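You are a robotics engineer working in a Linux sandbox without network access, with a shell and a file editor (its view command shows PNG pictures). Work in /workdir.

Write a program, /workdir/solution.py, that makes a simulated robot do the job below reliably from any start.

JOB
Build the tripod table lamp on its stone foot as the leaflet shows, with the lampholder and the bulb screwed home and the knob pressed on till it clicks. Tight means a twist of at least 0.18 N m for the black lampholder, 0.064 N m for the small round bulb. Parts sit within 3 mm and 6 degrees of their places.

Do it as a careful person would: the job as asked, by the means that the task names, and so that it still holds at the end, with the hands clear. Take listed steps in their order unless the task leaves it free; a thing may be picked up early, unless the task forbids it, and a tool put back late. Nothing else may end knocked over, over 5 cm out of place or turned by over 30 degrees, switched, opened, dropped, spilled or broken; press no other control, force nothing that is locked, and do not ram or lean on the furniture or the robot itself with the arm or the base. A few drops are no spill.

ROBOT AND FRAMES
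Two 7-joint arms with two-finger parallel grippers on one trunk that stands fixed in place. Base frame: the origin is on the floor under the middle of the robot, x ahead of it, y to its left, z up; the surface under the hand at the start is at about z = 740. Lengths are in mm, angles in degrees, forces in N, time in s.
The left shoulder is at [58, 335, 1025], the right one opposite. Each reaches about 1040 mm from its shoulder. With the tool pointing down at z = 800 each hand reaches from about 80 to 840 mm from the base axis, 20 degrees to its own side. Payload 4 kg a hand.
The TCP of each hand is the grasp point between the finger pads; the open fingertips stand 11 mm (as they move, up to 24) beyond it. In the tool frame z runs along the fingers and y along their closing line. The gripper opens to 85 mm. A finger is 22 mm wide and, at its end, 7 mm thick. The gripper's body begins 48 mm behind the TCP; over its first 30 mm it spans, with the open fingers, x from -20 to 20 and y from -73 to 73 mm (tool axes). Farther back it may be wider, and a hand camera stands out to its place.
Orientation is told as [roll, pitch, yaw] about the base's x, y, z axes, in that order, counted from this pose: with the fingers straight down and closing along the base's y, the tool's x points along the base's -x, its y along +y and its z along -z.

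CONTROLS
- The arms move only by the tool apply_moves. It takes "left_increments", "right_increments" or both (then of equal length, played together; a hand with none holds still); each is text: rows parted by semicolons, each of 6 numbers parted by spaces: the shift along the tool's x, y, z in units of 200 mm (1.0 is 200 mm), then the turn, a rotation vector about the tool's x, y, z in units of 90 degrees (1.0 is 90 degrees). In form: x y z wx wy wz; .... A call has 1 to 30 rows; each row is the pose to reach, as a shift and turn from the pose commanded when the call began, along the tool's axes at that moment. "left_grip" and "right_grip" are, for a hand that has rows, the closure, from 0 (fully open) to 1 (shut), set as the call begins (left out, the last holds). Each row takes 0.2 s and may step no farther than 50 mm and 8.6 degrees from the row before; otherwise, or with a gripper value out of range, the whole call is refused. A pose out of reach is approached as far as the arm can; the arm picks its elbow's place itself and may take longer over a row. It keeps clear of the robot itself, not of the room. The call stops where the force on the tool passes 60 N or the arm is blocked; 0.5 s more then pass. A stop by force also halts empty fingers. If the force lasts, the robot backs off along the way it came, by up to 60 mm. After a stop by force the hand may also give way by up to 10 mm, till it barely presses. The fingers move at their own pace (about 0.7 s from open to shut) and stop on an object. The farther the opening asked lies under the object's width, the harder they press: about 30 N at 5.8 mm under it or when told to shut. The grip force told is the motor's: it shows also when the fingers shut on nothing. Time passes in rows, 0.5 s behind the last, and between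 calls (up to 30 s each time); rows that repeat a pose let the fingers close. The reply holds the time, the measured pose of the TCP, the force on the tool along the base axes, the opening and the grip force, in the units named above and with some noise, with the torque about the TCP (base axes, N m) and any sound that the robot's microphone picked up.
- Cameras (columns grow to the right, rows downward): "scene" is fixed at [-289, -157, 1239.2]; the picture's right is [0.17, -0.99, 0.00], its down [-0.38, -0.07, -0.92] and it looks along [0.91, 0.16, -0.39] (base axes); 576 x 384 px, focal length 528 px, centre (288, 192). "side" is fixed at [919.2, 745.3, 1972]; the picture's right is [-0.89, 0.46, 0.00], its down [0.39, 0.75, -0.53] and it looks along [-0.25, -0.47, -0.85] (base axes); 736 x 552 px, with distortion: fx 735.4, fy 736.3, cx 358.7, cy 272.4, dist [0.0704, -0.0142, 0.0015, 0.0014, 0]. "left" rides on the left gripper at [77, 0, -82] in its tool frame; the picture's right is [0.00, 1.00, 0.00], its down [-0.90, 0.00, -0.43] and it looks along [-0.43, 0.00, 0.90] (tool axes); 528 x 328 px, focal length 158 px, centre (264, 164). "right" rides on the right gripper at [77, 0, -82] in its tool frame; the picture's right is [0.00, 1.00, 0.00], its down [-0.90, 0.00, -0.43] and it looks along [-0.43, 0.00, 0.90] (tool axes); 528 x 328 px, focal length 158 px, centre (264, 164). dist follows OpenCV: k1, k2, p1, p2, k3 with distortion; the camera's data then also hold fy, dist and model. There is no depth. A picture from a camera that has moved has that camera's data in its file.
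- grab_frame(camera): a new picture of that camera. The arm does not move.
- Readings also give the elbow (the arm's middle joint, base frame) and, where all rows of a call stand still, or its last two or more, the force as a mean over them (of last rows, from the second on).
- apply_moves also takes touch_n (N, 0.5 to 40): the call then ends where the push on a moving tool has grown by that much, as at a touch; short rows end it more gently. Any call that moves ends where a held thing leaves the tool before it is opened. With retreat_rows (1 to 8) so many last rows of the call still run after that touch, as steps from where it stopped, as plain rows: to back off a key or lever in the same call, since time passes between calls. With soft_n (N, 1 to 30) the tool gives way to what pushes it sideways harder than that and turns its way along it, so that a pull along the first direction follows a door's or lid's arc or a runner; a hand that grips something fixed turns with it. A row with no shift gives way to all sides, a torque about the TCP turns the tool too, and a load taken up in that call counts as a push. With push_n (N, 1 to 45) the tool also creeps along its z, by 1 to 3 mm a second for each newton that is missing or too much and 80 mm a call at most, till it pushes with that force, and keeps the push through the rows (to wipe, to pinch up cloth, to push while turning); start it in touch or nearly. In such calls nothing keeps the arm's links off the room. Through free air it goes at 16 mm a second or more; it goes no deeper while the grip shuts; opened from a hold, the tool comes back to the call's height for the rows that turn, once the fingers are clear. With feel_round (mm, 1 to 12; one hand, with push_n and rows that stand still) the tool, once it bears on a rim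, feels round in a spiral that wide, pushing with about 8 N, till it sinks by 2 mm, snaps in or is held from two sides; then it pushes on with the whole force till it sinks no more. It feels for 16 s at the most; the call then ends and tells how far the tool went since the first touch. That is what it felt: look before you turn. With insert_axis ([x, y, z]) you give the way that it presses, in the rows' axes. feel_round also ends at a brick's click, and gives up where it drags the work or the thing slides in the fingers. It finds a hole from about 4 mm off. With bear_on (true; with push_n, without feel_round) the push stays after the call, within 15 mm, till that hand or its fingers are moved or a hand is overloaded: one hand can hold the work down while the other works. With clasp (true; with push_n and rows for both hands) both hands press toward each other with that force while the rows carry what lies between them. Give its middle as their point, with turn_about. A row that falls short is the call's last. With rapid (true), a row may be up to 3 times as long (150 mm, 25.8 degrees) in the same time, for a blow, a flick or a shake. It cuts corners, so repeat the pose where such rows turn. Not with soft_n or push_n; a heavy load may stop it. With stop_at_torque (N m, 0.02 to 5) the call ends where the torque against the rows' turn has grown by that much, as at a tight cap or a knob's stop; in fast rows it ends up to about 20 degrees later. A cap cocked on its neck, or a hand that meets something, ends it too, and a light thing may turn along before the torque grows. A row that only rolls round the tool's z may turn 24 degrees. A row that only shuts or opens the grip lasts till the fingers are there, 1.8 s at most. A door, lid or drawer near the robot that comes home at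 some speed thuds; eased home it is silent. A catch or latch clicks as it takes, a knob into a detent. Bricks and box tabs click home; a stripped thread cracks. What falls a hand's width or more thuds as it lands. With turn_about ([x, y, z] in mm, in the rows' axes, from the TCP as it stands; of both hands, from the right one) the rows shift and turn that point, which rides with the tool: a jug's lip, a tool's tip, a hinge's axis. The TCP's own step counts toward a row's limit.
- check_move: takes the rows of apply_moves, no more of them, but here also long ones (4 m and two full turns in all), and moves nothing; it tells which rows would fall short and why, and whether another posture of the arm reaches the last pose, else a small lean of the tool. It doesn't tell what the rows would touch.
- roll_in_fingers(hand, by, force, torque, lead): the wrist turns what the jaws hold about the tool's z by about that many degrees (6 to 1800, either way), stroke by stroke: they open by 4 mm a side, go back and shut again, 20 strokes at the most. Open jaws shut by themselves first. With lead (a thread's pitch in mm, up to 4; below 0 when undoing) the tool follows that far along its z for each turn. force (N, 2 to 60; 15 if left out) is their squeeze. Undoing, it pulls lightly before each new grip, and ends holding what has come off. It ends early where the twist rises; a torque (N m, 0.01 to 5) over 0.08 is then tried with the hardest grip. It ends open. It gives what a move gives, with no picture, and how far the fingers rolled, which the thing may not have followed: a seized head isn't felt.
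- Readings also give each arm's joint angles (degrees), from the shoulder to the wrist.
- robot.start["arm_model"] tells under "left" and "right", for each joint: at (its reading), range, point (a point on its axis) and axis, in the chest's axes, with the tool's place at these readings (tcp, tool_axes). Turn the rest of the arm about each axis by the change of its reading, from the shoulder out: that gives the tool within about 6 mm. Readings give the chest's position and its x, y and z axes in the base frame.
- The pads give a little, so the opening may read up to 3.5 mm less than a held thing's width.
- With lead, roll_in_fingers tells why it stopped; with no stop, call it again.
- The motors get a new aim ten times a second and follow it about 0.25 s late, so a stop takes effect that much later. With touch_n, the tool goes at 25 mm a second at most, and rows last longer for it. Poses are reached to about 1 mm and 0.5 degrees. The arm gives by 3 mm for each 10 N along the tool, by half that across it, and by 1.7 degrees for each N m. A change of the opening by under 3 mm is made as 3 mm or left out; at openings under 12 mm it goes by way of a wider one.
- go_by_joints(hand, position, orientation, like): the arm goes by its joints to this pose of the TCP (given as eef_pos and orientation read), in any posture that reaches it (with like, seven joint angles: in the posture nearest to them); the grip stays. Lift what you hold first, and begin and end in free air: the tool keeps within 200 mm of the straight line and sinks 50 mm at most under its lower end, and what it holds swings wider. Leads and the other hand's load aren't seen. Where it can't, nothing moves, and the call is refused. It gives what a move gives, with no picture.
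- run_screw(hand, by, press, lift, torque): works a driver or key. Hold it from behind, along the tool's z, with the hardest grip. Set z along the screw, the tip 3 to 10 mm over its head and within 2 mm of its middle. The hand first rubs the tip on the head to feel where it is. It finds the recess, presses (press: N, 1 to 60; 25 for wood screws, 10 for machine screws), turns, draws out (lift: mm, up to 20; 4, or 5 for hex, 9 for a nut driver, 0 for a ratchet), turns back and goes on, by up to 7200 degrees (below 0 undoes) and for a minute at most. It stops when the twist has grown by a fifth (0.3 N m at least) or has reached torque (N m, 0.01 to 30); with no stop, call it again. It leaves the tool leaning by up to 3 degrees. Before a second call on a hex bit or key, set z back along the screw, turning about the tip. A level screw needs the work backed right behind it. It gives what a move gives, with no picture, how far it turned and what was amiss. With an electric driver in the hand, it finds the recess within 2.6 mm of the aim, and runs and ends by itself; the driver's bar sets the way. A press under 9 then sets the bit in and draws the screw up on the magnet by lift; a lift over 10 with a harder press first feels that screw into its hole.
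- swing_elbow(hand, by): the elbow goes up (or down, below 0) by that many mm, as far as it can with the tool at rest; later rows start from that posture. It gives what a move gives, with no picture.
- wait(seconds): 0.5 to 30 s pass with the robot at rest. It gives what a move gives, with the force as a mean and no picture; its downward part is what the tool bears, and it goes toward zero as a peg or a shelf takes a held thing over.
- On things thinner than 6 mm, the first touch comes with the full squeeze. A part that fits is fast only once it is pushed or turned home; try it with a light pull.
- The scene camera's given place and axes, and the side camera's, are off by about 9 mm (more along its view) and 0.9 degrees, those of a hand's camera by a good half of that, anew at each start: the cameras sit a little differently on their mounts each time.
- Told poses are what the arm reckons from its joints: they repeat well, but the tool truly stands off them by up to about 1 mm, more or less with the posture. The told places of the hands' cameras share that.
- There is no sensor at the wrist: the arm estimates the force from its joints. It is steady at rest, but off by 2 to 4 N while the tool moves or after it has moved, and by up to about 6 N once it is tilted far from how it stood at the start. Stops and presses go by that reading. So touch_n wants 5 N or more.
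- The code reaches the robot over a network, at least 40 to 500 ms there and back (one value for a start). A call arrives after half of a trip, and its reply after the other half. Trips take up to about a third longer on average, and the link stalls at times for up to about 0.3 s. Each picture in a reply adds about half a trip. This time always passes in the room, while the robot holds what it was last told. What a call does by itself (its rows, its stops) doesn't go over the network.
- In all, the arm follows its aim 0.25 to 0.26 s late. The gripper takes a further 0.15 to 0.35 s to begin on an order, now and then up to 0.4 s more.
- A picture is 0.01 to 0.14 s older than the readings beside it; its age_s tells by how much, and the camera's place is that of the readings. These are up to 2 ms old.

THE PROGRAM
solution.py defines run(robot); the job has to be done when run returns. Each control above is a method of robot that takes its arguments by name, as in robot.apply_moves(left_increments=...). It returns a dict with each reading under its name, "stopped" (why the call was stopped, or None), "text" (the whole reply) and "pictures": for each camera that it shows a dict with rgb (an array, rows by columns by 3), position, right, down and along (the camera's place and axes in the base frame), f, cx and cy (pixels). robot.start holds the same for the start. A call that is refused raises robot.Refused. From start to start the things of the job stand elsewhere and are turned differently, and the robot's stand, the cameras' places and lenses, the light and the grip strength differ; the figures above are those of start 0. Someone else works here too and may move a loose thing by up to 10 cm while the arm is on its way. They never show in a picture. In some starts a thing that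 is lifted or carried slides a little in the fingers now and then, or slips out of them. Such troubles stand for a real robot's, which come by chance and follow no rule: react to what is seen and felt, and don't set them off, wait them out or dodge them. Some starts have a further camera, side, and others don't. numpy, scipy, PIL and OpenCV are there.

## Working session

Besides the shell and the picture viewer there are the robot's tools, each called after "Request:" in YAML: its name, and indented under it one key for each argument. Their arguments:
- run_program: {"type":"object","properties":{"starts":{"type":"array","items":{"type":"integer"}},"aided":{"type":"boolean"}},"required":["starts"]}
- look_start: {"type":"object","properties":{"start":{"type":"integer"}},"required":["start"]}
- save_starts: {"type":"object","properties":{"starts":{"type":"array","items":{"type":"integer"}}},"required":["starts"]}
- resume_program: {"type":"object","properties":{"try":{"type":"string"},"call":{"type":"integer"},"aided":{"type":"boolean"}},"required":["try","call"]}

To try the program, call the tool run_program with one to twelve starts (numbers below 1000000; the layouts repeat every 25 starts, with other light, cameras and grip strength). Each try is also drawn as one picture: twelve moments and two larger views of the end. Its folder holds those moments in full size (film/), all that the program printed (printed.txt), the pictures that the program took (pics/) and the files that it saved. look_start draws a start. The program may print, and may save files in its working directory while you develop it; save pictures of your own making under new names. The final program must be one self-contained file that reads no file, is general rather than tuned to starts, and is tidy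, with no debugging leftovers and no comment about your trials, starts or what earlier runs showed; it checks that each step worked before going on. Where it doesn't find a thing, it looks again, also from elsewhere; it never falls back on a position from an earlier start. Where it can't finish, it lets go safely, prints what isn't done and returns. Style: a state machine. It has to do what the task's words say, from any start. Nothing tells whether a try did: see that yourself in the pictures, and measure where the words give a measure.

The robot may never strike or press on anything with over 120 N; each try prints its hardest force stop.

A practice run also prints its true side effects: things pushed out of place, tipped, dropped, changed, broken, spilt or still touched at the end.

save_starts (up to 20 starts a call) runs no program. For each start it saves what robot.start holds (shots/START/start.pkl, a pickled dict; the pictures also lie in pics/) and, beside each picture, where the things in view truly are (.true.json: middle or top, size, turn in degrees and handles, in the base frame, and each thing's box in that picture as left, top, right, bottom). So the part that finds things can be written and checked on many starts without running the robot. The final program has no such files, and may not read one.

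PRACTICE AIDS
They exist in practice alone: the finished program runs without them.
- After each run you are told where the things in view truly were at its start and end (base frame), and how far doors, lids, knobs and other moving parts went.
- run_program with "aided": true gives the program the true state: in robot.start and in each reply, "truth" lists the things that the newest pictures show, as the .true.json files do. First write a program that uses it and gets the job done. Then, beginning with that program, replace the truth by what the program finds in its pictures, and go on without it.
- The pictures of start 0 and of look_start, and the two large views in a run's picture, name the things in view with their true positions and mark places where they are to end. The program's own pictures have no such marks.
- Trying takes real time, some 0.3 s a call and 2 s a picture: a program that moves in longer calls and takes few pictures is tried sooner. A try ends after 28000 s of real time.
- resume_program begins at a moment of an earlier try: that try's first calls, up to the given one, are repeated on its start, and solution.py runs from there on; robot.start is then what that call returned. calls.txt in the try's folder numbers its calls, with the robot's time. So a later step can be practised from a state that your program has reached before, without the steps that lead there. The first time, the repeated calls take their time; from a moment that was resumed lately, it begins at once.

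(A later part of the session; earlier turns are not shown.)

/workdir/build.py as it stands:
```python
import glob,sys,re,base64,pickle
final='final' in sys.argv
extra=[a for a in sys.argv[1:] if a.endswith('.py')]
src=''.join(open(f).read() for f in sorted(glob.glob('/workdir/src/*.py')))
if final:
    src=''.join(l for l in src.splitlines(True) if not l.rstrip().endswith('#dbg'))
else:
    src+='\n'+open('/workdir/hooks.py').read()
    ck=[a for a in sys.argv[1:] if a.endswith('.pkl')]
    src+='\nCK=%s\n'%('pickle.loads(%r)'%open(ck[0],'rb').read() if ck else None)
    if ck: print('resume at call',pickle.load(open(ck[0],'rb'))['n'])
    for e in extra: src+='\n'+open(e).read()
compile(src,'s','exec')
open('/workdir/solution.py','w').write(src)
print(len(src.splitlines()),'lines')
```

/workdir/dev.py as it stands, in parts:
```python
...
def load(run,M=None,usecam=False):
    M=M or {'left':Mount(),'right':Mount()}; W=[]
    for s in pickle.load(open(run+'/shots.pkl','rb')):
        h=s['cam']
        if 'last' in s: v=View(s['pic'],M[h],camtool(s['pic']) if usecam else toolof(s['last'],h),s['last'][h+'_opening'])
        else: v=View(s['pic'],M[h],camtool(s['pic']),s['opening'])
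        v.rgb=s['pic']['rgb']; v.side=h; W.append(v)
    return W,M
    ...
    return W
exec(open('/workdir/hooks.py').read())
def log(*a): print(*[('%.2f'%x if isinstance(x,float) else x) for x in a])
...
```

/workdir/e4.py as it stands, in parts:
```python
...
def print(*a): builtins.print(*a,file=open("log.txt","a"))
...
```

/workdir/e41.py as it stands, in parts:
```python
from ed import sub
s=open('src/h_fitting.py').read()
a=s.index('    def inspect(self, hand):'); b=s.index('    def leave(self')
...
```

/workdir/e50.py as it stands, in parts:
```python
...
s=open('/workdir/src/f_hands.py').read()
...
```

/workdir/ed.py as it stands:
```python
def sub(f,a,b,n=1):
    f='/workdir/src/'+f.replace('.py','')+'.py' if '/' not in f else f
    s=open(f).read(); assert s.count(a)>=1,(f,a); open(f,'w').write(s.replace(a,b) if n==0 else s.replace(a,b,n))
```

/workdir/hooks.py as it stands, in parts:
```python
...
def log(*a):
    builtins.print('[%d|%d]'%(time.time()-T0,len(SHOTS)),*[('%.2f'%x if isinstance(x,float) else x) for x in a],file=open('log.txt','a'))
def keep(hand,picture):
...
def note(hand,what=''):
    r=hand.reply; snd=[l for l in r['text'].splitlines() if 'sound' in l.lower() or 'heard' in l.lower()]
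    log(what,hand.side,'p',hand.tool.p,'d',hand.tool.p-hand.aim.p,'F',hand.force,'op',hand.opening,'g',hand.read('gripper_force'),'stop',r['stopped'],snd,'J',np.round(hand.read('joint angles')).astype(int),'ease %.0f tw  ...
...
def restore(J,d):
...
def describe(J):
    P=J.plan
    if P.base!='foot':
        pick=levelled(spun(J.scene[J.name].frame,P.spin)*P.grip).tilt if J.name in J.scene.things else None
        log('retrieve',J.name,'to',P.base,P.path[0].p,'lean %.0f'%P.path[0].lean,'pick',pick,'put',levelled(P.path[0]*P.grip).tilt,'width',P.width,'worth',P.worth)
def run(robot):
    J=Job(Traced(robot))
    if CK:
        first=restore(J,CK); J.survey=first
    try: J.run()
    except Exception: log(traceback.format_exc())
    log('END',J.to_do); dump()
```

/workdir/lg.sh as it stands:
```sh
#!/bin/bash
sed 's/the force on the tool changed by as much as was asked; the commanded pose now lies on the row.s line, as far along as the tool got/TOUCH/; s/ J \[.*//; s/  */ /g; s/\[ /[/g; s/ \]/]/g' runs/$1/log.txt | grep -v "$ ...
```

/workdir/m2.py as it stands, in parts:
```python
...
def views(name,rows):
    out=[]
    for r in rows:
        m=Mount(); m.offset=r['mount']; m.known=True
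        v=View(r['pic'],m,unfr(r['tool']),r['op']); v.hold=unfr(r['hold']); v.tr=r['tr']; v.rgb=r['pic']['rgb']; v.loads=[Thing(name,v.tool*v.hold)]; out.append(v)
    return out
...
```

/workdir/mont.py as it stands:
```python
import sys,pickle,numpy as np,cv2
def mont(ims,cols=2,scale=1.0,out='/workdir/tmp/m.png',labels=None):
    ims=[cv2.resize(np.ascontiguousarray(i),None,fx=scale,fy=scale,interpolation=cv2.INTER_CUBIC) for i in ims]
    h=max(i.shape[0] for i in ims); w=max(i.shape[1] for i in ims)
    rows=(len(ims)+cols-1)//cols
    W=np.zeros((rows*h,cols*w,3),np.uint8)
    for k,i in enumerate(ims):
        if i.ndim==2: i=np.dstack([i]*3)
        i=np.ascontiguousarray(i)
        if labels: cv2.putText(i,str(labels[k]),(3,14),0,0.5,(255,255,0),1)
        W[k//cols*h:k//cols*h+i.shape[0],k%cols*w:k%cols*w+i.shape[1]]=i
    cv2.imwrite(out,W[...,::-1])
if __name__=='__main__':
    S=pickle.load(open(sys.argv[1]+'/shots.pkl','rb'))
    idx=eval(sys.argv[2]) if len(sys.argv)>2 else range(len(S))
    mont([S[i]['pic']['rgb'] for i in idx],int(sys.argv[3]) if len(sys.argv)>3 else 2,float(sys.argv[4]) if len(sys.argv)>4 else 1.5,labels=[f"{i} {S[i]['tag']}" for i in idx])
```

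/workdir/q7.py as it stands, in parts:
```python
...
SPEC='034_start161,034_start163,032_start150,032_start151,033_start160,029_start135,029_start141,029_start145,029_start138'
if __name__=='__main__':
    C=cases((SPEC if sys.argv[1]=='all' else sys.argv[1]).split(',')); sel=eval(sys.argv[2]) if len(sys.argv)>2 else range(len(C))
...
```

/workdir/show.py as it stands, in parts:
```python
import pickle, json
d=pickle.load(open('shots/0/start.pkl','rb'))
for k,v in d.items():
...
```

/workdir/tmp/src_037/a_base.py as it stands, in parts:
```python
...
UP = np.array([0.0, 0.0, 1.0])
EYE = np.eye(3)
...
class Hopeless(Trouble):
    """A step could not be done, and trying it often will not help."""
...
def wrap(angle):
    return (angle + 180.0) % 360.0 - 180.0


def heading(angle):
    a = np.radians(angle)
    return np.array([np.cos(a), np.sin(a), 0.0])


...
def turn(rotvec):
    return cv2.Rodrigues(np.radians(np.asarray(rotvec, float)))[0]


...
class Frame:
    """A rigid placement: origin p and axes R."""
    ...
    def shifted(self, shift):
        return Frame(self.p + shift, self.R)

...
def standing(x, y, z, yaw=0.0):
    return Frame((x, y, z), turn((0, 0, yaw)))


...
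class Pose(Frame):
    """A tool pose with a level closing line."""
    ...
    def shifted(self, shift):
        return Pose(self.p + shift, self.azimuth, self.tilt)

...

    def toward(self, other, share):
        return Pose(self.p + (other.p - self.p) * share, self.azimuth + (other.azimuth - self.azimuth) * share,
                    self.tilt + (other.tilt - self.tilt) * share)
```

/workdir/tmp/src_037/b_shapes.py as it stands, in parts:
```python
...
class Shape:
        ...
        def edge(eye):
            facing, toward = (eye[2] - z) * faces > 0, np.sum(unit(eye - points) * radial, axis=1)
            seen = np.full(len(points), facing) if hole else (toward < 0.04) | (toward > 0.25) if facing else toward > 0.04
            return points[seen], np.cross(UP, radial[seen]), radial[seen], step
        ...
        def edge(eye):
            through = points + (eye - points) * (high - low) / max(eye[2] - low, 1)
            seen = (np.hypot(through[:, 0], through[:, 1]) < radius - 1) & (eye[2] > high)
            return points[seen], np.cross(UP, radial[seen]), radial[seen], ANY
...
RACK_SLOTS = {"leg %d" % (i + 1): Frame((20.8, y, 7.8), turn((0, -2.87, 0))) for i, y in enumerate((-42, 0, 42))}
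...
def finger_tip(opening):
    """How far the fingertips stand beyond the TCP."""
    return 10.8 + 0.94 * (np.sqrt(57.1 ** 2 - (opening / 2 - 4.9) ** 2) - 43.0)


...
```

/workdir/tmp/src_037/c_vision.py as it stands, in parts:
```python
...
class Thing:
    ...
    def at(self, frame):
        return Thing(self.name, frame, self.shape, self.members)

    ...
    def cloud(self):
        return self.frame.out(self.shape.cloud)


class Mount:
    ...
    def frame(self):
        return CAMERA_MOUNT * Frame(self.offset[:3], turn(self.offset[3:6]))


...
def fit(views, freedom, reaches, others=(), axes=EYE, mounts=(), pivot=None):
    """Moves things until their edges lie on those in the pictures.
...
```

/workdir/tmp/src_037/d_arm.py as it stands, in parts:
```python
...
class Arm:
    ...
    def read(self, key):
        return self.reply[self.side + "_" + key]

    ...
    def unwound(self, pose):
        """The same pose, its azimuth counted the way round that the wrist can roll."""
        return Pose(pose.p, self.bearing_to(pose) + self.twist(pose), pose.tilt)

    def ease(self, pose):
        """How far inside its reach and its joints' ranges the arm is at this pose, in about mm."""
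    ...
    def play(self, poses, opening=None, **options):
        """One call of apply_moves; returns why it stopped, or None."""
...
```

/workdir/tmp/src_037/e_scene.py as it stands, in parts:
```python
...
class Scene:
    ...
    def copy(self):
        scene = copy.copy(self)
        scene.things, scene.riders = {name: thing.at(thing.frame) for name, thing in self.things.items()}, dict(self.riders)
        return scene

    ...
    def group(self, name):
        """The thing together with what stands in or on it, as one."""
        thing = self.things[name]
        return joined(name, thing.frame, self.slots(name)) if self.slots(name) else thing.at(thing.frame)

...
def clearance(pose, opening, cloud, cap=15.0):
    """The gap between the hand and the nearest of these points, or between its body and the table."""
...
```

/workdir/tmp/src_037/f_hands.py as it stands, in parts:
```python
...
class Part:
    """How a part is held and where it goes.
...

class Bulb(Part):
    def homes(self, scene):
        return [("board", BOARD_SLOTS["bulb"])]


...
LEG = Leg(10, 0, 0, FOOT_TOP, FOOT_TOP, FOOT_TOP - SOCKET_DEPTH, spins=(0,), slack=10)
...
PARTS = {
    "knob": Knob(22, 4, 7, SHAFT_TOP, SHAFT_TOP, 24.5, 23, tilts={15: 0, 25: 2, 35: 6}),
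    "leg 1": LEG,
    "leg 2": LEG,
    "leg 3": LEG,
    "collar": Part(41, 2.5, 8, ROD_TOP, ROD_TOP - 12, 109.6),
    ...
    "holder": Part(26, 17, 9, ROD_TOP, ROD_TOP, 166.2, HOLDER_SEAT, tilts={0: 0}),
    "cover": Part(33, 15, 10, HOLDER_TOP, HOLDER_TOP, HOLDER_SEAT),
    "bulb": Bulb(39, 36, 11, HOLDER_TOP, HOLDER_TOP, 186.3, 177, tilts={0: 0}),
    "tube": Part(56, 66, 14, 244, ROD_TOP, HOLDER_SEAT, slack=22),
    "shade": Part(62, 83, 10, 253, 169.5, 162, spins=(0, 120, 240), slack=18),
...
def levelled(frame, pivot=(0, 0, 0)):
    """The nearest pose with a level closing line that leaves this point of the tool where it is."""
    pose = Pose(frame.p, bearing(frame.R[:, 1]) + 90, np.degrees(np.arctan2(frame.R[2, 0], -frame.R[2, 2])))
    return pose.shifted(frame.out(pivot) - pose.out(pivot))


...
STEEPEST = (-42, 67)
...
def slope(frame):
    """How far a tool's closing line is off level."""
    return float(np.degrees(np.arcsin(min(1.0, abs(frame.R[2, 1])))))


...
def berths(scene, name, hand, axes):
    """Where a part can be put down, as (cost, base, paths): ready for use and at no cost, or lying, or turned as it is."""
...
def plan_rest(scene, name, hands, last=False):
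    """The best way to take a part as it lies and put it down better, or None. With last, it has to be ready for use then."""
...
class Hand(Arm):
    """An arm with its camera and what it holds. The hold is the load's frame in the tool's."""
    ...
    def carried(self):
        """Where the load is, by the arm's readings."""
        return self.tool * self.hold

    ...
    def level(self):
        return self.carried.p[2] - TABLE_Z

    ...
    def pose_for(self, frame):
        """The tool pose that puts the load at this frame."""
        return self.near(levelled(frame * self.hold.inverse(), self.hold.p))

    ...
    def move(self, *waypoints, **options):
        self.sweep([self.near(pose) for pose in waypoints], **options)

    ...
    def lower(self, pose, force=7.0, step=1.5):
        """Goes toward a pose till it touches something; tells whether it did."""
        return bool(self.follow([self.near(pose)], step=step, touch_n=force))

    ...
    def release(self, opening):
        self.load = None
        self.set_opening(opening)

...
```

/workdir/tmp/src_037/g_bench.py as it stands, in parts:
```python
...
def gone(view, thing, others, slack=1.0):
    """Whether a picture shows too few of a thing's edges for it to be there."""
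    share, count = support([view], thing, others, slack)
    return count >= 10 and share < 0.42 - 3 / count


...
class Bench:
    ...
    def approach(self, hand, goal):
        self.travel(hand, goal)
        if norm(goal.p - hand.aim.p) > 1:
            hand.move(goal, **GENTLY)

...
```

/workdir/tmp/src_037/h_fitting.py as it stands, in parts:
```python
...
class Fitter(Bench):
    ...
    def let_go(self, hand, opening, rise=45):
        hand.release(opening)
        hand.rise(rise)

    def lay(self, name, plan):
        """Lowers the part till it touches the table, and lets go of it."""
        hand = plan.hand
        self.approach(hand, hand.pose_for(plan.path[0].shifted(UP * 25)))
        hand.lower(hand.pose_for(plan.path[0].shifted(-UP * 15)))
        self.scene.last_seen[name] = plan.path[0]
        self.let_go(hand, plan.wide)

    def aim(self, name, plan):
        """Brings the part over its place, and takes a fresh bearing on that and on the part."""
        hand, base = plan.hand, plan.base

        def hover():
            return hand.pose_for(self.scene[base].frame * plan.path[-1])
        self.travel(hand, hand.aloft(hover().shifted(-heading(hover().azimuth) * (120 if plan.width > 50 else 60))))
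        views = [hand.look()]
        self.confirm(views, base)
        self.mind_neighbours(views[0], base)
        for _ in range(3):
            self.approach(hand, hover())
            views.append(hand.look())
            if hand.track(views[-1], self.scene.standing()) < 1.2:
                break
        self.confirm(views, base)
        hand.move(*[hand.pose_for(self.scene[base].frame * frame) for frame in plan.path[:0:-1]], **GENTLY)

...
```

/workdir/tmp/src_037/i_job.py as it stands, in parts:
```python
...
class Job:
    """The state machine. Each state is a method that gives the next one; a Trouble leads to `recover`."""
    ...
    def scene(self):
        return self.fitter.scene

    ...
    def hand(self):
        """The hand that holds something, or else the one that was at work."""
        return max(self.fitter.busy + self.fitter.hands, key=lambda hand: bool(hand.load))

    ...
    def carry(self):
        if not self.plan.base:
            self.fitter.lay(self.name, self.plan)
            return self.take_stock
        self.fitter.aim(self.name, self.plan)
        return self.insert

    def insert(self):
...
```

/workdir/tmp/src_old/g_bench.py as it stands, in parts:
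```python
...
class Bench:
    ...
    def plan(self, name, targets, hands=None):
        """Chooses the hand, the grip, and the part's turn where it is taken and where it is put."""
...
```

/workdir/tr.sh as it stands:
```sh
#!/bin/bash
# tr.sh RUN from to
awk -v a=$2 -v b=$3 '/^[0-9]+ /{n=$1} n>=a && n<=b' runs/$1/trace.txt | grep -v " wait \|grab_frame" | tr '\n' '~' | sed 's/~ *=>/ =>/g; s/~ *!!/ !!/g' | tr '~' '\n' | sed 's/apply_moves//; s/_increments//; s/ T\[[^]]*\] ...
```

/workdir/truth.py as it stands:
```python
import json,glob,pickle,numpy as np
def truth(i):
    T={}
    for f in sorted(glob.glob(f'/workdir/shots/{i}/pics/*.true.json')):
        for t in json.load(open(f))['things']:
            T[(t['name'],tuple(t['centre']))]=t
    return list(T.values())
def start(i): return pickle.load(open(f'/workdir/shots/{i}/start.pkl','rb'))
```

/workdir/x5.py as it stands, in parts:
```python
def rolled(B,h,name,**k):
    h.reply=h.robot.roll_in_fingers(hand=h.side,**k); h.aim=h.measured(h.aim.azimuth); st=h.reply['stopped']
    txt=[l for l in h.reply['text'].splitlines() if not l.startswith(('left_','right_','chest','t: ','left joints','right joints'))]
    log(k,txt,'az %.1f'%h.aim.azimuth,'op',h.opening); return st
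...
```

```bash
cd /workdir && ./tr.sh 037_start215 104 122 330; ./tr.sh 037_start215 172 180 330; grep -h "pressed" runs/03[0-7]*/log.txt | sed 's/stop stopped.*got//; s/J \[.*//' | cut -c1-150 | tail -40
```

```text
104 {'touch_n': 7.0, 'right': '5 rows -> [-3.88 0. 14.49 0. 0. 0.]'} => t262.8 p[600.0, -25.0, 813.6] o[0.0, 15.1, 87.9] F[-0.1, 1.4, 1.0] op21.6 J[40 62 14 49 0 79 -125]
105 {'touch_n': 7.0, 'right': '2 rows -> [-1.32 -0.16 3.59 0. 0. 0.]'} => t264.0 p[600.1, -24.7, 809.6] o[0.0, 15.1, 87.9] F[0.9, 0.6, 0.8] op21.6 J[40 62 14 49 0 78 -125]
106 {'touch_n': 7.0, 'right': '2 rows -> [-0.77 -0.07 2.7 0. 0. 0.]'} => t265.2 p[600.4, -24.6, 807.5] o[0.0, 15.1, 87.9] F[1.0, 0.8, 0.8] op21.6 J[40 63 14 49 0 78 -125]
107 {'touch_n': 7.0, 'right': '11 rows -> [-2.71 0.22 10.36 0. 0. 0.]'} => t268.3 p[599.9, -24.6, 796.0] o[0.0, 15.1, 87.9] F[2.0, 1.8, 0.2] op21.6 J[40 63 12 50 1 77 -126]
108 {'touch_n': 7.0, 'right': '6 rows -> [-2.33 0. 8.69 0. 0. 0.]'} => t270.5 p[599.8, -24.5, 793.9] o[0.0, 15.1, 87.9] F[1.5, 1.1, -0.3] op21.6 J[40 63 12 50 1 76 -126] !! stopped in row 6 (right hand): TOUCH
109 {'right': '1 rows -> [0. 0. 0. 0. 0. 0.]', 'right_grip': 0.5529411764705883} => t272.1 p[599.8, -24.6, 793.9] o[0.0, 15.1, 87.9] F[1.6, 1.1, -0.6] op38.3 J[40 63 12 50 1 76 -126]
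110 {'right': '3 rows -> [7.76 0. -28.98 0. 0. 0.]'} => t273.5 p[600.4, -24.2, 824.1] o[0.0, 15.1, 87.8] F[1.8, 1.5, -1.0] op38.3 J[40 62 13 48 1 80 -125]
111 {'right': '1 rows -> [0. 0. 0. 0. 0. 0.]', 'right_grip': 1.0} => t275.2 p[600.0, -24.5, 823.7] o[0.0, 15.1, 87.8] F[2.0, 1.7, -0.9] op0.0 J[40 62 13 48 1 80 -125]
112 {'right': '4 rows -> [2.4 -0. 15.68 0. 0. 0.]'} => t276.8 p[600.0, -30.9, 809.2] o[0.0, 15.1, 87.8] F[1.2, 1.3, -2.0] op0.0 J[40 62 13 50 1 77 -125]
113 {'touch_n': 38, 'right': '20 rows -> [-7.76 0. 28.98 0. 0. 0.]'} => t281.7 p[600.6, -29.3, 806.5] o[-0.1, 15.0, 87.9] F[-0.4, 2.1, 2.8] op0.0 J[40 62 13 50 1 77 -125] !! stopped in row 20 (right hand): TOUCH
114 {'right': '3 rows -> [5.92 0. -22.09 0. 0. 0.]'} => t283.1 p[599.4, -31.2, 827.2] o[0.0, 15.1, 87.8] F[-0.4, -0.2, -0.1] op0.0 J[40 60 13 50 1 79 -125]
115 {'right': '5 rows -> [-5.18 0. 19.32 0. 0. 0.]'} => t284.9 p[600.0, -30.8, 807.0] o[0.0, 15.1, 87.9] F[-0.1, 1.5, 0.0] op0.0 J[40 62 13 50 1 77 -125]
116 {'touch_n': 38, 'right': '10 rows -> [-7.76 0. 28.98 0. 0. 0.]'} => t287.9 p[600.7, -29.5, 806.3] o[-0.4, 14.6, 87.7] F[-0.2, 0.8, 4.0] op0.0 J[40 62 13 51 0 76 -125] !! stopped in row 10 (right hand): TOUCH
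117 {'right': '3 rows -> [5.97 0. -22.29 0. 0. 0.]'} => t289.4 p[599.4, -31.2, 827.2] o[0.2, 15.0, 87.9] F[0.2, 1.0, -0.7] op0.0 J[40 61 14 49 0 79 -124]
118 {'right': '5 rows -> [-5.18 0. 19.32 0. 0. 0.]'} => t291.2 p[599.7, -30.9, 807.4] o[0.2, 15.0, 87.9] F[-0.3, 1.6, 1.2] op0.0 J[40 62 14 50 0 77 -125]
119 {'touch_n': 38, 'right': '7 rows -> [-7.76 0. 28.98 0. 0. 0.]'} => t293.7 p[601.0, -29.9, 806.3] o[-0.2, 14.5, 87.7] F[0.4, 1.1, 6.2] op0.0 J[40 62 14 51 0 76 -125] !! stopped in row 7 (right hand): TOUCH
120 {'right': '3 rows -> [5.97 0. -22.29 0. 0. 0.]'} => t295.1 p[599.8, -31.3, 827.5] o[-0.2, 15.0, 87.7] F[1.7, 3.2, 0.7] op0.0 J[40 60 14 50 0 79 -124]
122 {'right': '1 rows -> [0. 0. 0. 0. 0. 0.]', 'right_grip': 0.5529411764705883} => t298.5 p[599.7, -31.1, 827.4] o[-0.1, 15.0, 87.7] F[1.6, 3.3, 1.2] op38.0 J[40 60 14 50 0 79 -124]
173 {'left': '1 rows -> [0. 0. 0. 0. 0. 0.]', 'left_grip': 0.5529411764705883} => t418.5 p[591.9, -31.6, 792.7] o[-0.1, 25.2, -152.4] F[-2.1, -1.2, -0.2] op38.3 J[56 56 20 73 10 45 -79]
174 {'left': '3 rows -> [12.68 0. -27.19 0. 0. 0.]'} => t419.9 p[591.5, -31.2, 822.9] o[0.0, 25.2, -152.4] F[-1.4, 1.8, -1.2] op38.3 J[56 53 20 73 10 48 -78]
175 {'left': '1 rows -> [0. 0. 0. 0. 0. 0.]', 'left_grip': 1.0} => t421.6 p[591.9, -31.7, 823.4] o[0.0, 25.2, -152.4] F[-1.2, 1.1, -0.8] op0.0 J[56 53 20 73 10 48 -78]
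176 {'left': '4 rows -> [-1.14 0.92 14.64 0. 0. 0.]'} => t423.2 p[596.9, -29.8, 809.6] o[0.0, 25.2, -152.4] F[-1.5, 0.4, 0.6] op0.0 J[55 55 20 72 10 47 -78]
177 {'touch_n': 38, 'left': '20 rows -> [-12.68 0. 27.19 0. 0. 0.]'} => t428.3 p[597.6, -30.2, 804.9] o[0.0, 25.1, -152.3] F[-2.5, 1.0, 4.1] op0.0 J[55 55 20 72 10 46 -78] !! heard: snap | stopped in row 20 (left hand): TOUCH
178 {'left': '4 rows -> [10.36 0. -22.23 0. 0. 0.]'} => t429.9 p[597.3, -29.0, 828.5] o[0.2, 25.1, -152.2] F[-1.0, 1.0, -1.3] op0.0 J[55 53 20 72 10 49 -77]
179 {'left': '4 rows -> [26.5 0. -56.82 0. 0. 0.]'} => t431.6 p[597.3, -29.4, 890.3] o[0.1, 25.1, -152.3] F[-2.0, 0.0, -0.3] op0.0 J[55 48 20 69 10 56 -75]
180 {'left': '2 rows -> [31.34 0. -67.2 0. 0. 0.]'} => t433.0 p[597.6, -29.6, 966.0] o[0.2, 25.1, -152.2] F[-1.9, 1.0, 1.0] op0.0 J[54 44 20 62 10 66 -72]
[433|35] pressed right p [666.  -19.9 804.3] d [ 1.17  0.24 24.93] F [-12.3  -6.8  34.2] op 0.00 g 23.50 stop None ['heard: snap'] 
[242|18] pressed right p [ 603.9 -190.9  804.4] d [-0.46  1.08  0.  ] F [-1.6 -2.   2.1] op 0.00 g 27.70  ['heard: snap'] 
[277|27] pressed right p [ 637.2 -214.1  804.7] d [-0.68 -0.11  0.  ] F [-2.9 -0.9  2.1] op 0.00 g 21.90  ['heard: snap'] 
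[423|36] pressed right p [612.1 -69.8 804.8] d [-0.34 -0.14  0.  ] F [-1.2 -1.6  0.9] op 0.00 g 28.50  ['heard: snap'] 
[342|31] pressed right p [605.2 -91.3 804.7] d [-0.34  0.85  0.  ] F [-1.2 -0.6  5.5] op 0.00 g 24.80  ['heard: snap'] 
[149|16] pressed left p [488.4 385.3 805.2] d [-0.23  1.79  0.  ] F [-1.7  0.5  4.6] op 0.00 g 26.60  ['heard: snap'] 
[384|25] pressed right p [668.1 -58.5 804.7] d [ 0.16 -0.08  0.  ] F [-1.5  1.9  5.3] op 0.00 g 27.70  ['heard: snap'] 
[172|15] pressed left p [539.3 364.9 804.6] d [0.66 0.63 0.  ] F [-0.6 -0.5  4.9] op 0.00 g 31.70  ['heard: snap'] 
[175|15] pressed left p [495.9 411.  804.9] d [-0.61  0.71  0.  ] F [-3.7  1.6  4.6] op 0.00 g 26.30  ['heard: snap'] 
[188|16] pressed left p [419.6 349.  804.7] d [-0.28  0.34  0.  ] F [-2.9  0.2  4.5] op 0.00 g 21.10  ['heard: snap'] 
[341|29] pressed right p [ 603.2 -190.6  803.9] d [-0.19 -0.09  0.  ] F [-0.9  0.5  4.3] op 0.00 g 31.00  ['heard: snap'] 
[399|39] pressed right p [605.2 -97.8 804.8] d [1.13 0.09 0.  ] F [-3.1  0.4  4.8] op 0.00 g 33.00  ['heard: snap'] 
[227|18] pressed right p [ 610.3 -105.6  804.8] d [-0.29 -0.99  0.  ] F [-0.3 -2.5  3. ] op 0.00 g 25.70  ['heard: snap'] 
[214|18] pressed right p [600.3 -30.3 805.5] d [0.05 0.24 0.  ] F [-0.7 -0.1  1.8] op 0.00 g 23.00  ['heard: snap'] 
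[260|19] pressed right p [ 609.9 -105.5  804.5] d [-0.36 -0.5   0.  ] F [-1.9 -1.   2.6] op 0.00 g 25.20  ['heard: snap'] 
[240|18] pressed right p [600.6 -29.3 806.5] d [0.67 1.78 0.  ] F [-0.4  2.1  2.8] op 0.00 g 23.10  [] 
[245|18] pressed right p [600.7 -29.5 806.3] d [0.77 1.58 0.  ] F [-0.2  0.8  4. ] op 0.00 g 22.80  [] 
[249|18] pressed right p [601.  -29.9 806.3] d [1.07 1.18 0.  ] F [0.4 1.1 6.2] op 0.00 g 23.70  [] 
[332|27] pressed left p [597.6 -30.2 804.9] d [ 0.4  -0.39  0.  ] F [-2.5  1.   4.1] op 0.00 g 22.90  ['heard: snap'] 
[477|42] pressed left p [419.5 349.2 804.8] d [-0.18  0.36  0.  ] F [-1.5  0.4  4.7] op 0.00 g 27.00  ['heard: snap'] 
[226|22] pressed left p [592.3 -94.3 804.9] d [-0.19 -0.63  0.  ] F [-1.5  0.2  2.7] op 0.00 g 29.30  ['heard: snap'] 
```

```bash
cd /workdir && cat > q17.py <<'EOF'
exec(open('dev.py').read())
exec(open('hooks.py').read().split("def run(robot)")[0].replace("file=open('log.txt','a')","file=sys.stdout"))
class R0:
    Refused=Exception
    def __init__(s): s.start=pickle.load(open('shots/0/start.pkl','rb')); s.n=0
def job(fn):
    J=Job(R0()); Hand.rest=lambda s,t=0:None
    restore(J,pickle.load(open(fn,'rb'))); return J
if __name__=='__main__':
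  for fn in sys.argv[2:]:
    J=job(fn); STEEPEST=eval(sys.argv[1]); t=time.time()
    J.plan=plan_rest(J.scene,J.name,J.fitter.hands); print(fn,time.time()-t)
    if J.plan: print(J.plan.hand.side); describe(J)
EOF
ls shots | head -3; sed -n 1,200p q17.py >/dev/null; python3 q17.py "(-42,67)" runs/037_start215/ck_283* ; python3 q17.py "(-60,88)" runs/037_start215/ck_283* runs/037_start215/ck_343*
```

```text
0
1
10
runs/037_start215/ck_283_choose_leg2.pkl 5.4322426319122314
right
[5|0] retrieve leg 2 to None [ 722.54 -109.26  752.56] lean 113 pick 22.00 put 22.00 width 10 worth -143.41
runs/037_start215/ck_283_choose_leg2.pkl 7.642338514328003
right
[7|0] retrieve leg 2 to None [ 722.54 -109.26  752.56] lean 113 pick 22.00 put 22.00 width 10 worth -143.41
runs/037_start215/ck_343_choose_leg2.pkl 7.569794416427612
right
[15|0] retrieve leg 2 to None [ 633.94 -278.06  752.56] lean 113 pick 22.00 put 22.00 width 10 worth -143.23
```

```bash
cd /workdir && cat > /tmp/e.py <<'EOF'
from ed import sub
sub('f_hands','''class Bulb(Part):''','''class Pipe(Part):
    def pinches(self, shape):
        for (cost, width, spin, line), end in itertools.product(super().pinches(shape), (Frame(), shape.flip)):
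            yield cost, width, spin, end * line


class Bulb(Part):''')
sub('f_hands','"cover": Part(','"cover": Pipe(')
sub('f_hands','"tube": Part(','"tube": Pipe(')
sub('a_base','''    def toward(self, other, share):''','''    def rolled(self, angle):
        """The pose leaned aside, its closing line off level by this much."""
        pose = copy.copy(self)
        pose.R = turn(heading(self.azimuth) * angle) @ self.R
        return pose

    def toward(self, other, share):''')
sub('h_fitting','''        self.scene.last_seen[name] = plan.path[0]
        self.let_go(hand, plan.wide)
''','''        self.scene.last_seen[name] = plan.path[0]
        if PARTS[name] is LEG and plan.path[0].lean > 100:
            self.tip_out(hand, plan.wide)
        self.let_go(hand, plan.wide)

    def tip_out(self, hand, opening):
        """Opens the hand while it leans aside, so that a leg that is no use on edge comes to lie flat."""
        ways = [[hand.aim.shifted(UP * 2 * k).rolled(side * 7.5 * k) for k in range(7)] for side in (1, -1)]
        rooms = [min(hand.ease(way[-1]), clearance(way[-1], opening, self.scene.cloud())) for way in ways]
        log("tip out", np.array(rooms))  #dbg
        if max(rooms) > 2:
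            way = ways[np.argmax(rooms)]
            hand.play(way)
            hand.release(opening)
            hand.play([Pose(way[-1].p + UP * 20, pose.azimuth, pose.tilt).rolled(angle) for pose, angle in way])
''')
EOF
echo
```

```text
(no output)
```

```bash
cd /workdir && python3 - <<'EOF'
s=open('/tmp/e.py').read()
a=s.index('        ways = [[hand.aim'); b=s.index("''')",a)
s=s[:a]+'''        level, cloud = hand.aim.shifted(UP * 6), self.scene.cloud()
        room, side = max((min(hand.ease(level.rolled(45 * side)), clearance(level.rolled(45 * side), opening, cloud)), side) for side in (1, -1))
        log("tip out", room, side)  #dbg
        if room > 2:
            hand.play([level.rolled(angle * side) for angle in np.linspace(0, 45, 7)])
            hand.release(opening)
            hand.play([level.shifted(UP * 25).rolled(angle * side) for angle in np.linspace(slope(hand.aim), 0, 7)])
'''+s[b:]
s+='''
sub('g_bench',"""        if name != group.name:
            thing, play = scene[name].at(scene[name].frame), 0.3 if name in RACK_SLOTS else 2.0
            fit(views, {thing: (play, play, 0, 0, 0, 0)}, (2, 1.5, 1.5), others)
""","""        if name != group.name:
            thing, play = scene[name].at(scene[name].frame), 0.3 if name in RACK_SLOTS else 2.0
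            fit(views, {thing: (play, play, 0, 0, 0, 0)}, (2, 1.5, 1.5), others)
            if group.name == "rack" and gone(views[-1], thing, others):
                fit(views, {thing: (play, play, 0, 3, 0, 0)}, (8, 5, 3, 2, 1.5), others, thing.frame.R)
""")
sub('h_fitting',"""        for step in (1.5, 3.0, 4.5):
            hand.move(on_top.shifted(UP * 14), on_top.shifted(UP * 5), step=5)
            hand.lower(on_top.shifted(-UP * 25), force=38, step=step)
            note(hand, "pressed")  #dbg
            hand.move(on_top.shifted(UP * 25), step=8)
""","""        for step, ahead in ((1.5, 0), (3.0, 2.5), (4.5, 1)):
            pose = on_top.shifted(heading(on_top.azimuth) * ahead)
            hand.move(pose.shifted(UP * 14), pose.shifted(UP * 5), step=5)
            hand.lower(pose.shifted(-UP * 25), force=38, step=step)
            note(hand, "pressed")  #dbg
            hand.move(pose.shifted(UP * 25), step=8)
""")
'''
open('/tmp/e.py','w').write(s)
EOF
PYTHONPATH=/workdir python3 /tmp/e.py && python3 build.py && ls runs/037_start212 | tail -12 && python3 q17.py "(-42,67)" $(ls runs/037_start212/ck_*choose_tube* | tail -1); cat x8.py; python3 build.py x8.py runs/037_start215/ck_283*
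```

```text
2627 lines
ck_908_choose_holder.pkl
ck_931_recover_holder.pkl
ck_974_choose_holder.pkl
film
film.png
log.txt
looks.pkl
pics
printed.txt
shots.pkl
solution.py
trace.txt
runs/037_start212/ck_1239_choose_tube.pkl 0.7907600402832031
right
[0|0] retrieve tube to None [616.93  84.84 740.  ] lean 0 pick -34.88 put 55.00 width 56 worth -34.35
_chk=Job.check
def _check(s):
    nxt=_chk(s)
    if STOP_AFTER and STOP_AFTER not in s.to_do: return None
    return nxt
_check.__name__='check'; Job.check=_check
STOP_AFTER=CK and CK['plain']['to_do'][0]
resume at call 283
2635 lines
```

Request:
resume_program:
  try: "037_start215"
  call: 283
  aided: true

```text
start 215: the program ran to its end; ended at 2587 s after 638 calls; force stops 0; side effects: none; picture: runs/038_start215/film.png
truly, at the start (base frame, mm): stone lamp foot middle [750.0, -76.0, 825.0], turned -138.0 degrees; oak lamp leg middle [655.0, 169.0, 804.0], turned -135.0 degrees; oak lamp leg middle [684.0, 140.0, 804.0], turned -135.0 degrees; oak lamp leg middle [714.0, 110.0, 804.0], turned -135.0 degrees; brass leg collar middle [880.0, -22.0, 748.0], turned -53.0 degrees; walnut bead middle [448.0, 13.0, 766.0], turned -122.0 degrees; brass neck sleeve middle [416.0, -37.0, 766.0], turned -122.0 degrees; brass lamp cup middle [781.0, 230.0, 746.0], turned -26.0 degrees; cream cover sleeve middle [502.0, -21.0, 774.0], turned -122.0 degrees; opal diffuser tube middle [593.0, 43.0, 786.0], turned -58.0 degrees; navy lampshade middle [555.0, -231.0, 787.0], turned 31.0 degrees; black lampholder middle [470.0, -72.0, 775.0], turned -122.0 degrees; small round bulb middle [438.0, -122.0, 779.0], turned -122.0 degrees; black dimmer knob middle [384.0, -88.0, 766.0], turned -122.0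 degrees; leg rack middle [682.0, 138.0, 751.0], turned -135.0 degrees; lamp fittings board middle [443.0, -55.0, 753.0], turned -122.0 degrees
truly, at the end (base frame, mm): stone lamp foot middle [630.0, -63.0, 825.0], turned -137.0 degrees; oak lamp leg middle [640.0, -34.0, 805.0], turned 73.0 degrees; oak lamp leg middle [780.0, -92.0, 749.0], turned 35.0 degrees; oak lamp leg middle [714.0, 110.0, 804.0], turned -135.0 degrees; brass leg collar middle [880.0, -22.0, 748.0], turned -53.0 degrees; walnut bead middle [448.0, 13.0, 766.0], turned -122.0 degrees; brass neck sleeve middle [416.0, -37.0, 766.0], turned -122.0 degrees; brass lamp cup middle [781.0, 230.0, 746.0], turned -26.0 degrees; cream cover sleeve middle [502.0, -21.0, 774.0], turned -122.0 degrees; opal diffuser tube middle [593.0, 42.0, 786.0], turned -58.0 degrees; navy lampshade middle [555.0, -231.0, 787.0], turned 31.0 degrees; black lampholder middle [470.0, -72.0, 775.0], turned -122.0 degrees; small round bulb middle [438.0, -122.0, 779.0], turned -122.0 degrees; black dimmer knob middle [599.0, -28.0, 771.0], turned -168.0 degrees
Not done: leg 2, leg 3, collar, bead, sleeve, cup, holder, cover, bulb, tube, shade (the leg 2 has slipped out of the fingers).
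```

```bash
cd /workdir && ./lg.sh 038_start215 'track\|confirm\|offset\|settle\|=====' | head -50
```

```text
[343|0] retrieve leg 2 to None [722.54 -109.26 752.56] lean 113 pick 22.00 put 22.00 width 10 worth -143.53
[368|2] grasp leg 2 op 10.10 off [-0.61 0.04 -0.35] [0.05 -0. 0.12]
[385|3] tip out 15.00 -1
[440|8] examine leg 2 1.59 [784.63 -114.16 748.92] lean 67.0 axis [-0.89 -0.24 0.39]
[440|8] true [785. -114. 749.] tilt 113 yaw -164.00 err [-0.37 -0.16 -0.08]
[441|8] ends [43.87 100.54]
[445|8] retrieve leg 2 to None [634.87 -277.62 752.56] lean 113 pick 22.00 put 22.00 width 10 worth -143.23
[473|10] grasp leg 2 op 10.10 off [-0.34 -0.23 0.19] [0.21 -0.2 -0.03]
[498|11] tip out -38.23 -1
[574|16] examine leg 2 1.64 [662.32 -333.65 748.92] lean 67.0 axis [-0.39 0.83 0.39]
[574|16] true [661. -332. 749.] tilt 113 yaw 115.00 err [1.32 -1.65 -0.08]
[574|16] ends [64.22 107.91]
[580|16] retrieve leg 2 to None [839.02 -76.68 752.56] lean 113 pick 18.00 put 18.00 width 10 worth -143.82
[613|18] grasp leg 2 op 10.10 off [0.39 -0.07 -0.24] [0.28 0.3 0.05]
[639|19] tip out 1.87 1
[697|24] examine leg 2 1.48 [784.67 -91.2 748.87] lean 68.0 axis [0.89 0.26 0.37]
[697|24] true [784. -91. 749.] tilt 113 yaw 15.00 err [0.67 -0.2 -0.13]
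[697|24] ends [40.08 84.65]
[703|24] retrieve leg 2 to None [815.16 47.41 752.62] lean 112 pick 17.00 put 17.00 width 10 worth -143.26
[723|26] grasp leg 2 op 10.10 off [-0.05 -1.53 0.37] [-3.65 -0. -0.97]
[740|27] tip out -6.91 1
[793|32] examine leg 2 1.78 [766.96 13.65 748.92] lean 67.0 axis [0.76 0.52 0.39]
[793|32] true [766. 13. 749.] tilt 113 yaw 35.00 err [0.96 0.65 -0.08]
[794|32] ends [67.88 120.48]
[798|32] retrieve leg 2 to None [830.42 -58.05 752.56] lean 113 pick 18.00 put 18.00 width 10 worth -142.61
[819|34] grasp leg 2 op 10.10 off [0.01 0.21 -0.68] [0.17 -0.2 0.08]
[838|35] tip out -30.21 1
[892|40] examine leg 2 1.64 [782.67 -91.18 748.92] lean 67.0 axis [0.76 0.52 0.39]
[892|40] true [781. -92. 749.] tilt 113 yaw 35.00 err [1.67 0.82 -0.08]
[892|40] ends [34.03 90.2]
[896|40] retrieve leg 2 to None [815.46 46.9 752.56] lean 113 pick 18.00 put 18.00 width 10 worth -143.06
[917|42] grasp leg 2 op 10.10 off [-0.51 -0.09 -0.74] [0.11 0. -0.02]
[935|43] tip out -0.77 1
[989|48] examine leg 2 1.81 [766.68 13.58 748.92] lean 67.0 axis [0.76 0.52 0.39]
[989|48] true [766. 13. 749.] tilt 113 yaw 34.00 err [0.68 0.58 -0.08]
[990|48] ends [45.87 106.3]
[994|48] retrieve leg 2 to None [830.5 -58.17 752.56] lean 113 pick 18.00 put 18.00 width 10 worth -142.65
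[1015|50] grasp leg 2 op 10.10 off [0.08 0.26 0.19] [0.2 0.1 0.01]
[1033|51] tip out -29.91 1
[1088|56] examine leg 2 1.68 [780.62 -92.7 748.92] lean 67.0 axis [0.76 0.52 0.39]
[1088|56] true [780. -93. 749.] tilt 113 yaw 34.00 err [0.62 0.3 -0.08]
[1088|56] ends [39.52 98.38]
[1092|56] retrieve leg 2 to None [815.54 46.78 752.56] lean 113 pick 18.00 put 18.00 width 10 worth -143.02
[1117|58] grasp leg 2 op 10.10 off [0.04 0.05 -0.25] [0.15 -0.2 -0.16]
[1138|59] tip out 1.47 1
[1192|64] examine leg 2 1.83 [767.19 13.34 748.92] lean 67.0 axis [0.76 0.52 0.39]
[1192|64] true [766. 13. 749.] tilt 113 yaw 34.00 err [1.19 0.34 -0.08]
[1192|64] ends [70.15 122.76]
[1197|64] retrieve leg 2 to None [830.72 -58.48 752.56] lean 113 pick 18.00 put 18.00 width 10 worth -142.55
[1221|66] grasp leg 2 op 10.10 off [-0.27 -0.81 0.39] [0.06 -0.1 0.12]
```

```bash
cd /workdir && python3 - <<'EOF'
from ed import sub
s=open('src/h_fitting.py').read()
a=s.index('        if PARTS[name] is LEG and plan.path[0].lean > 100:'); b=s.index('    def aim(self')
s=s[:a]+'''        self.let_go(hand, plan.wide)

    def tip_out(self, name, hand):
        """Lets go of a leg just over the table with the hand leaning aside, so that it comes to lie flat and not on edge."""
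        cloud, paths = self.scene.cloud(), list(berths(self.scene, name, hand, hand.carried.R))[-1][2]
        ways = [(hand.unwound(hand.pose_for(path[0].shifted(UP * 14))), side) for path in paths for side in (1, -1)]
        rooms = [min(min(hand.ease(pose) / 3, clearance(pose, 40, cloud)) for pose in (level, level.rolled(50 * side))) for level, side in ways]
        log("tip out", max(rooms))  #dbg
        if max(rooms, default=0) < 2:
            raise Hopeless("there is no room to turn the %s over" % name)
        level, side = ways[np.argmax(rooms)]
        self.approach(hand, level)
        self.scene.last_seen[name] = hand.carried
        hand.play([level.rolled(angle * side) for angle in np.linspace(0, 50, 8)])
        hand.release(40)
        clear, angles = level.shifted(UP * 15 - hand.aim.R[:, 2] * 30), np.linspace(slope(hand.aim), 0, 8)
        hand.play([clear.rolled(angle * side) for angle in angles])

'''+s[b:]
open('src/h_fitting.py','w').write(s)
sub('i_job','''        if not self.plan.base:
            self.fitter.lay(self.name, self.plan)
            return self.take_stock
        self.fitter.aim(self.name, self.plan)
        return self.insert
''','''        if self.plan.base:
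            self.fitter.aim(self.name, self.plan)
            return self.insert
        if PARTS[self.name] is LEG and self.plan.path[0].lean > 100:
            self.fitter.tip_out(self.name, self.plan.hand)
        else:
            self.fitter.lay(self.name, self.plan)
        return self.take_stock
''')
EOF
cat > x12.py <<'EOF'
_ts=Job.take_stock; CNT=[0]
def take_stock(s):
    nxt=_ts(s); CNT[0]+=1
    return None if CNT[0]>=3 else nxt
Job.take_stock=take_stock
EOF
python3 build.py x8.py x12.py runs/037_start215/ck_283*
```

```text
resume at call 283
2648 lines
```

Request:
resume_program:
  try: "037_start215"
  call: 283
  aided: true

```text
start 215: the program ran to its end; ended at 1188 s after 173 calls; force stops 0; side effects: none; picture: runs/039_start215/film.png
truly, at the start (base frame, mm): stone lamp foot middle [750.0, -76.0, 825.0], turned -138.0 degrees; oak lamp leg middle [655.0, 169.0, 804.0], turned -135.0 degrees; oak lamp leg middle [684.0, 140.0, 804.0], turned -135.0 degrees; oak lamp leg middle [714.0, 110.0, 804.0], turned -135.0 degrees; brass leg collar middle [880.0, -22.0, 748.0], turned -53.0 degrees; walnut bead middle [448.0, 13.0, 766.0], turned -122.0 degrees; brass neck sleeve middle [416.0, -37.0, 766.0], turned -122.0 degrees; brass lamp cup middle [781.0, 230.0, 746.0], turned -26.0 degrees; cream cover sleeve middle [502.0, -21.0, 774.0], turned -122.0 degrees; opal diffuser tube middle [593.0, 43.0, 786.0], turned -58.0 degrees; navy lampshade middle [555.0, -231.0, 787.0], turned 31.0 degrees; black lampholder middle [470.0, -72.0, 775.0], turned -122.0 degrees; small round bulb middle [438.0, -122.0, 779.0], turned -122.0 degrees; black dimmer knob middle [384.0, -88.0, 766.0], turned -122.0 degrees;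 leg rack middle [682.0, 138.0, 751.0], turned -135.0 degrees; lamp fittings board middle [443.0, -55.0, 753.0], turned -122.0 degrees
truly, at the end (base frame, mm): stone lamp foot middle [630.0, -63.0, 825.0], turned -137.0 degrees; oak lamp leg middle [640.0, -34.0, 805.0], turned 73.0 degrees; oak lamp leg middle [781.0, -33.0, 745.0], turned -160.0 degrees; oak lamp leg middle [714.0, 110.0, 804.0], turned -135.0 degrees; brass leg collar middle [880.0, -22.0, 748.0], turned -53.0 degrees; walnut bead middle [448.0, 13.0, 766.0], turned -122.0 degrees; brass neck sleeve middle [416.0, -37.0, 766.0], turned -122.0 degrees; brass lamp cup middle [781.0, 230.0, 746.0], turned -26.0 degrees; cream cover sleeve middle [502.0, -21.0, 774.0], turned -122.0 degrees; opal diffuser tube middle [593.0, 42.0, 786.0], turned -58.0 degrees; navy lampshade middle [555.0, -231.0, 787.0], turned 31.0 degrees; black lampholder middle [470.0, -72.0, 775.0], turned -122.0 degrees; small round bulb middle [438.0, -122.0, 779.0], turned -122.0 degrees; black dimmer knob middle [599.0, -28.0, 771.0], turned -168.0 degrees; leg rack middle [682.0, 138.0, 751.0], turned -135.0 degrees; lamp fittings board middle [443.0, -55.0, 753.0], turned -122.0 degrees
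```

```bash
cd /workdir && ./lg.sh 039_start215 'confirm\|offset\|settle' | head -40
```

```text
[318|0] ===== leg 2 right 135.00 -0.00 -143.53
[318|0] retrieve leg 2 to None [722.54 -109.26 752.56] lean 113 pick 22.00 put 22.00 width 10 worth -143.53
[343|2] grasp leg 2 op 10.10 off [-0.78 0.15 0.12] [0.08 -0.3 0.05]
[345|3] track leg 2 [-3.07 0.] turn 0.4 under [-2.72 0.17 -1.78] margin 2.8 
[345|3] tip out 11.21
[402|8] examine leg 2 1.80 [756.5 39.08 748.92] lean 67.0 axis [-0.87 -0.3 0.39]
[402|8] true [757. 39. 749.] tilt 113 yaw -161.00 err [-0.5 0.08 -0.08]
[402|8] ends [64.91 112.69]
[407|8] ===== leg 2 right 135.00 -0.00 -143.98
[407|8] retrieve leg 2 to None [723.4 -111.97 752.56] lean 113 pick 22.00 put 22.00 width 10 worth -143.98
[428|10] grasp leg 2 op 10.10 off [-0.91 -0.27 0.39] [0.08 -0.3 -0.21]
[430|11] track leg 2 [-0.2 -0.1] turn 0.3 under [-0.13 -0.04 -0.28] margin 0.0 
[431|11] tip out 15.00
[487|16] examine leg 2 1.93 [752.34 49.42 745.] lean 90.0 axis [0.92 -0.4 0.]
[487|16] true [751. 49. 745.] tilt 90 yaw -114.00 err [1.34 0.42 0.]
[487|16] ends [139.09 105.23]
[497|16] ===== leg 2 left 115.00 90.00 -138.81
[497|16] retrieve leg 2 to None [741.85 14.21 745.] lean 90 pick 25.00 put 25.00 width 11 worth -138.81
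[528|18] grasp leg 2 op 10.80 off [0.17 0.65 0.25] [-0.1 0.2 0.22]
[531|19] track leg 2 [-0.28 -0.1] turn 0.1 under [-0.25 -0.02 -0.08] margin 0.1 
[602|24] examine leg 2 2.01 [780.47 -32.62 745.] lean 90.0 axis [-0.34 0.94 0.]
[602|24] true [781. -33. 745.] tilt 90 yaw -160.00 err [-0.53 0.38 0.]
[602|24] ends [108.42 164.5]
[602|24] END ['leg 2', 'leg 3', 'collar', 'bead', 'sleeve', 'cup', 'holder', 'cover', 'bulb', 'tube', 'shade']
```

```bash
cd /workdir && ls runs/039_start215 | grep ck_ | tail -4 && cat > q18.py <<'EOF'
exec(open('q17.py').read().split("if __name__")[0])
import glob
J=job(sorted(glob.glob('runs/039_start215/ck_*choose*'))[-1]); sc=J.scene; name=J.name; cloud=sc.cloud([name])
ways=[w for w in berths(sc,name,J.fitter.hands[0],EYE) if w[1]]
line=Frame((-41,0,109),turn((0,0,90)))
for hand in J.fitter.hands:
  for cost,base,paths in ways:
    out=[]
    for angle in range(5,360,10):
      for side in (0,180):
        g=line*Frame(R=turn((0,angle,0)))*standing(0,0,9-finger_tip(12),side)
        P=[levelled(f*g) for f in paths[0]]
        if 20<abs(P[0].tilt)<70:
            out.append((int(round(P[0].tilt)),int(wrap(P[0].azimuth)),int(min(hand.ease(p) for p in P)),round(min(clearance(p,21,cloud) for p in P),1)))
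    print(hand.side,np.round(paths[0][0].p),round(paths[0][0].yaw),[o for o in sorted(out) if o[2]>-10])
for S in ((-42,67),(-50,67),(-60,70)):
    STEEPEST=S; J.plan=plan_rest(sc,name,J.fitter.hands); describe(J)
EOF
python3 q18.py
```

```text
ck_342_choose_leg2.pkl
ck_363_take_stock_leg2.pkl
ck_395_choose_leg2.pkl
ck_424_take_stock_leg2.pkl
left [638. 153. 748.] -135 [(-35, 135, 31, 15.0), (-25, 135, 33, 15.0), (25, -44, 78, 15.0), (35, -44, 31, 15.0)]
left [638. 153. 748.] 45 [(-35, 135, 6, 15.0), (-25, 135, 17, 15.0), (25, -44, 57, 15.0), (35, -44, 6, 15.0)]
left [668. 123. 748.] -135 [(-35, 135, 34, 15.0), (-25, 135, 27, 15.0), (25, -44, 89, 15.0), (35, -44, 39, 15.0)]
left [668. 123. 748.] 45 [(-35, 135, 15, 15.0), (-25, 135, 12, 15.0), (25, -44, 68, 15.0), (35, -44, 15, 15.0)]
right [638. 153. 748.] -135 []
right [638. 153. 748.] 45 [(-45, 135, -9, 15.0), (-35, 135, -6, 15.0), (-25, 135, -6, 15.0), (25, -44, -6, 15.0), (35, -44, -6, 15.0), (45, -44, -9, 15.0)]
right [668. 123. 748.] -135 []
right [668. 123. 748.] 45 [(-55, 135, -3, 15.0), (-45, 135, -1, 15.0), (-35, 135, -1, 15.0), (-25, 135, -3, 15.0), (25, -44, -3, 15.0), (35, -44, -1, 15.0), (45, -44, -1, 15.0), (55, -44, -3, 15.0)]
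[9|0] retrieve leg 2 to None [741.85  14.21 745.  ] lean 90 pick 25.00 put 25.00 width 11 worth -138.83
[19|0] retrieve leg 2 to None [741.85  14.21 745.  ] lean 90 pick 25.00 put 25.00 width 11 worth -138.83
[30|0] retrieve leg 2 to None [741.85  14.21 745.  ] lean 90 pick 25.00 put 25.00 width 11 worth -138.83
```

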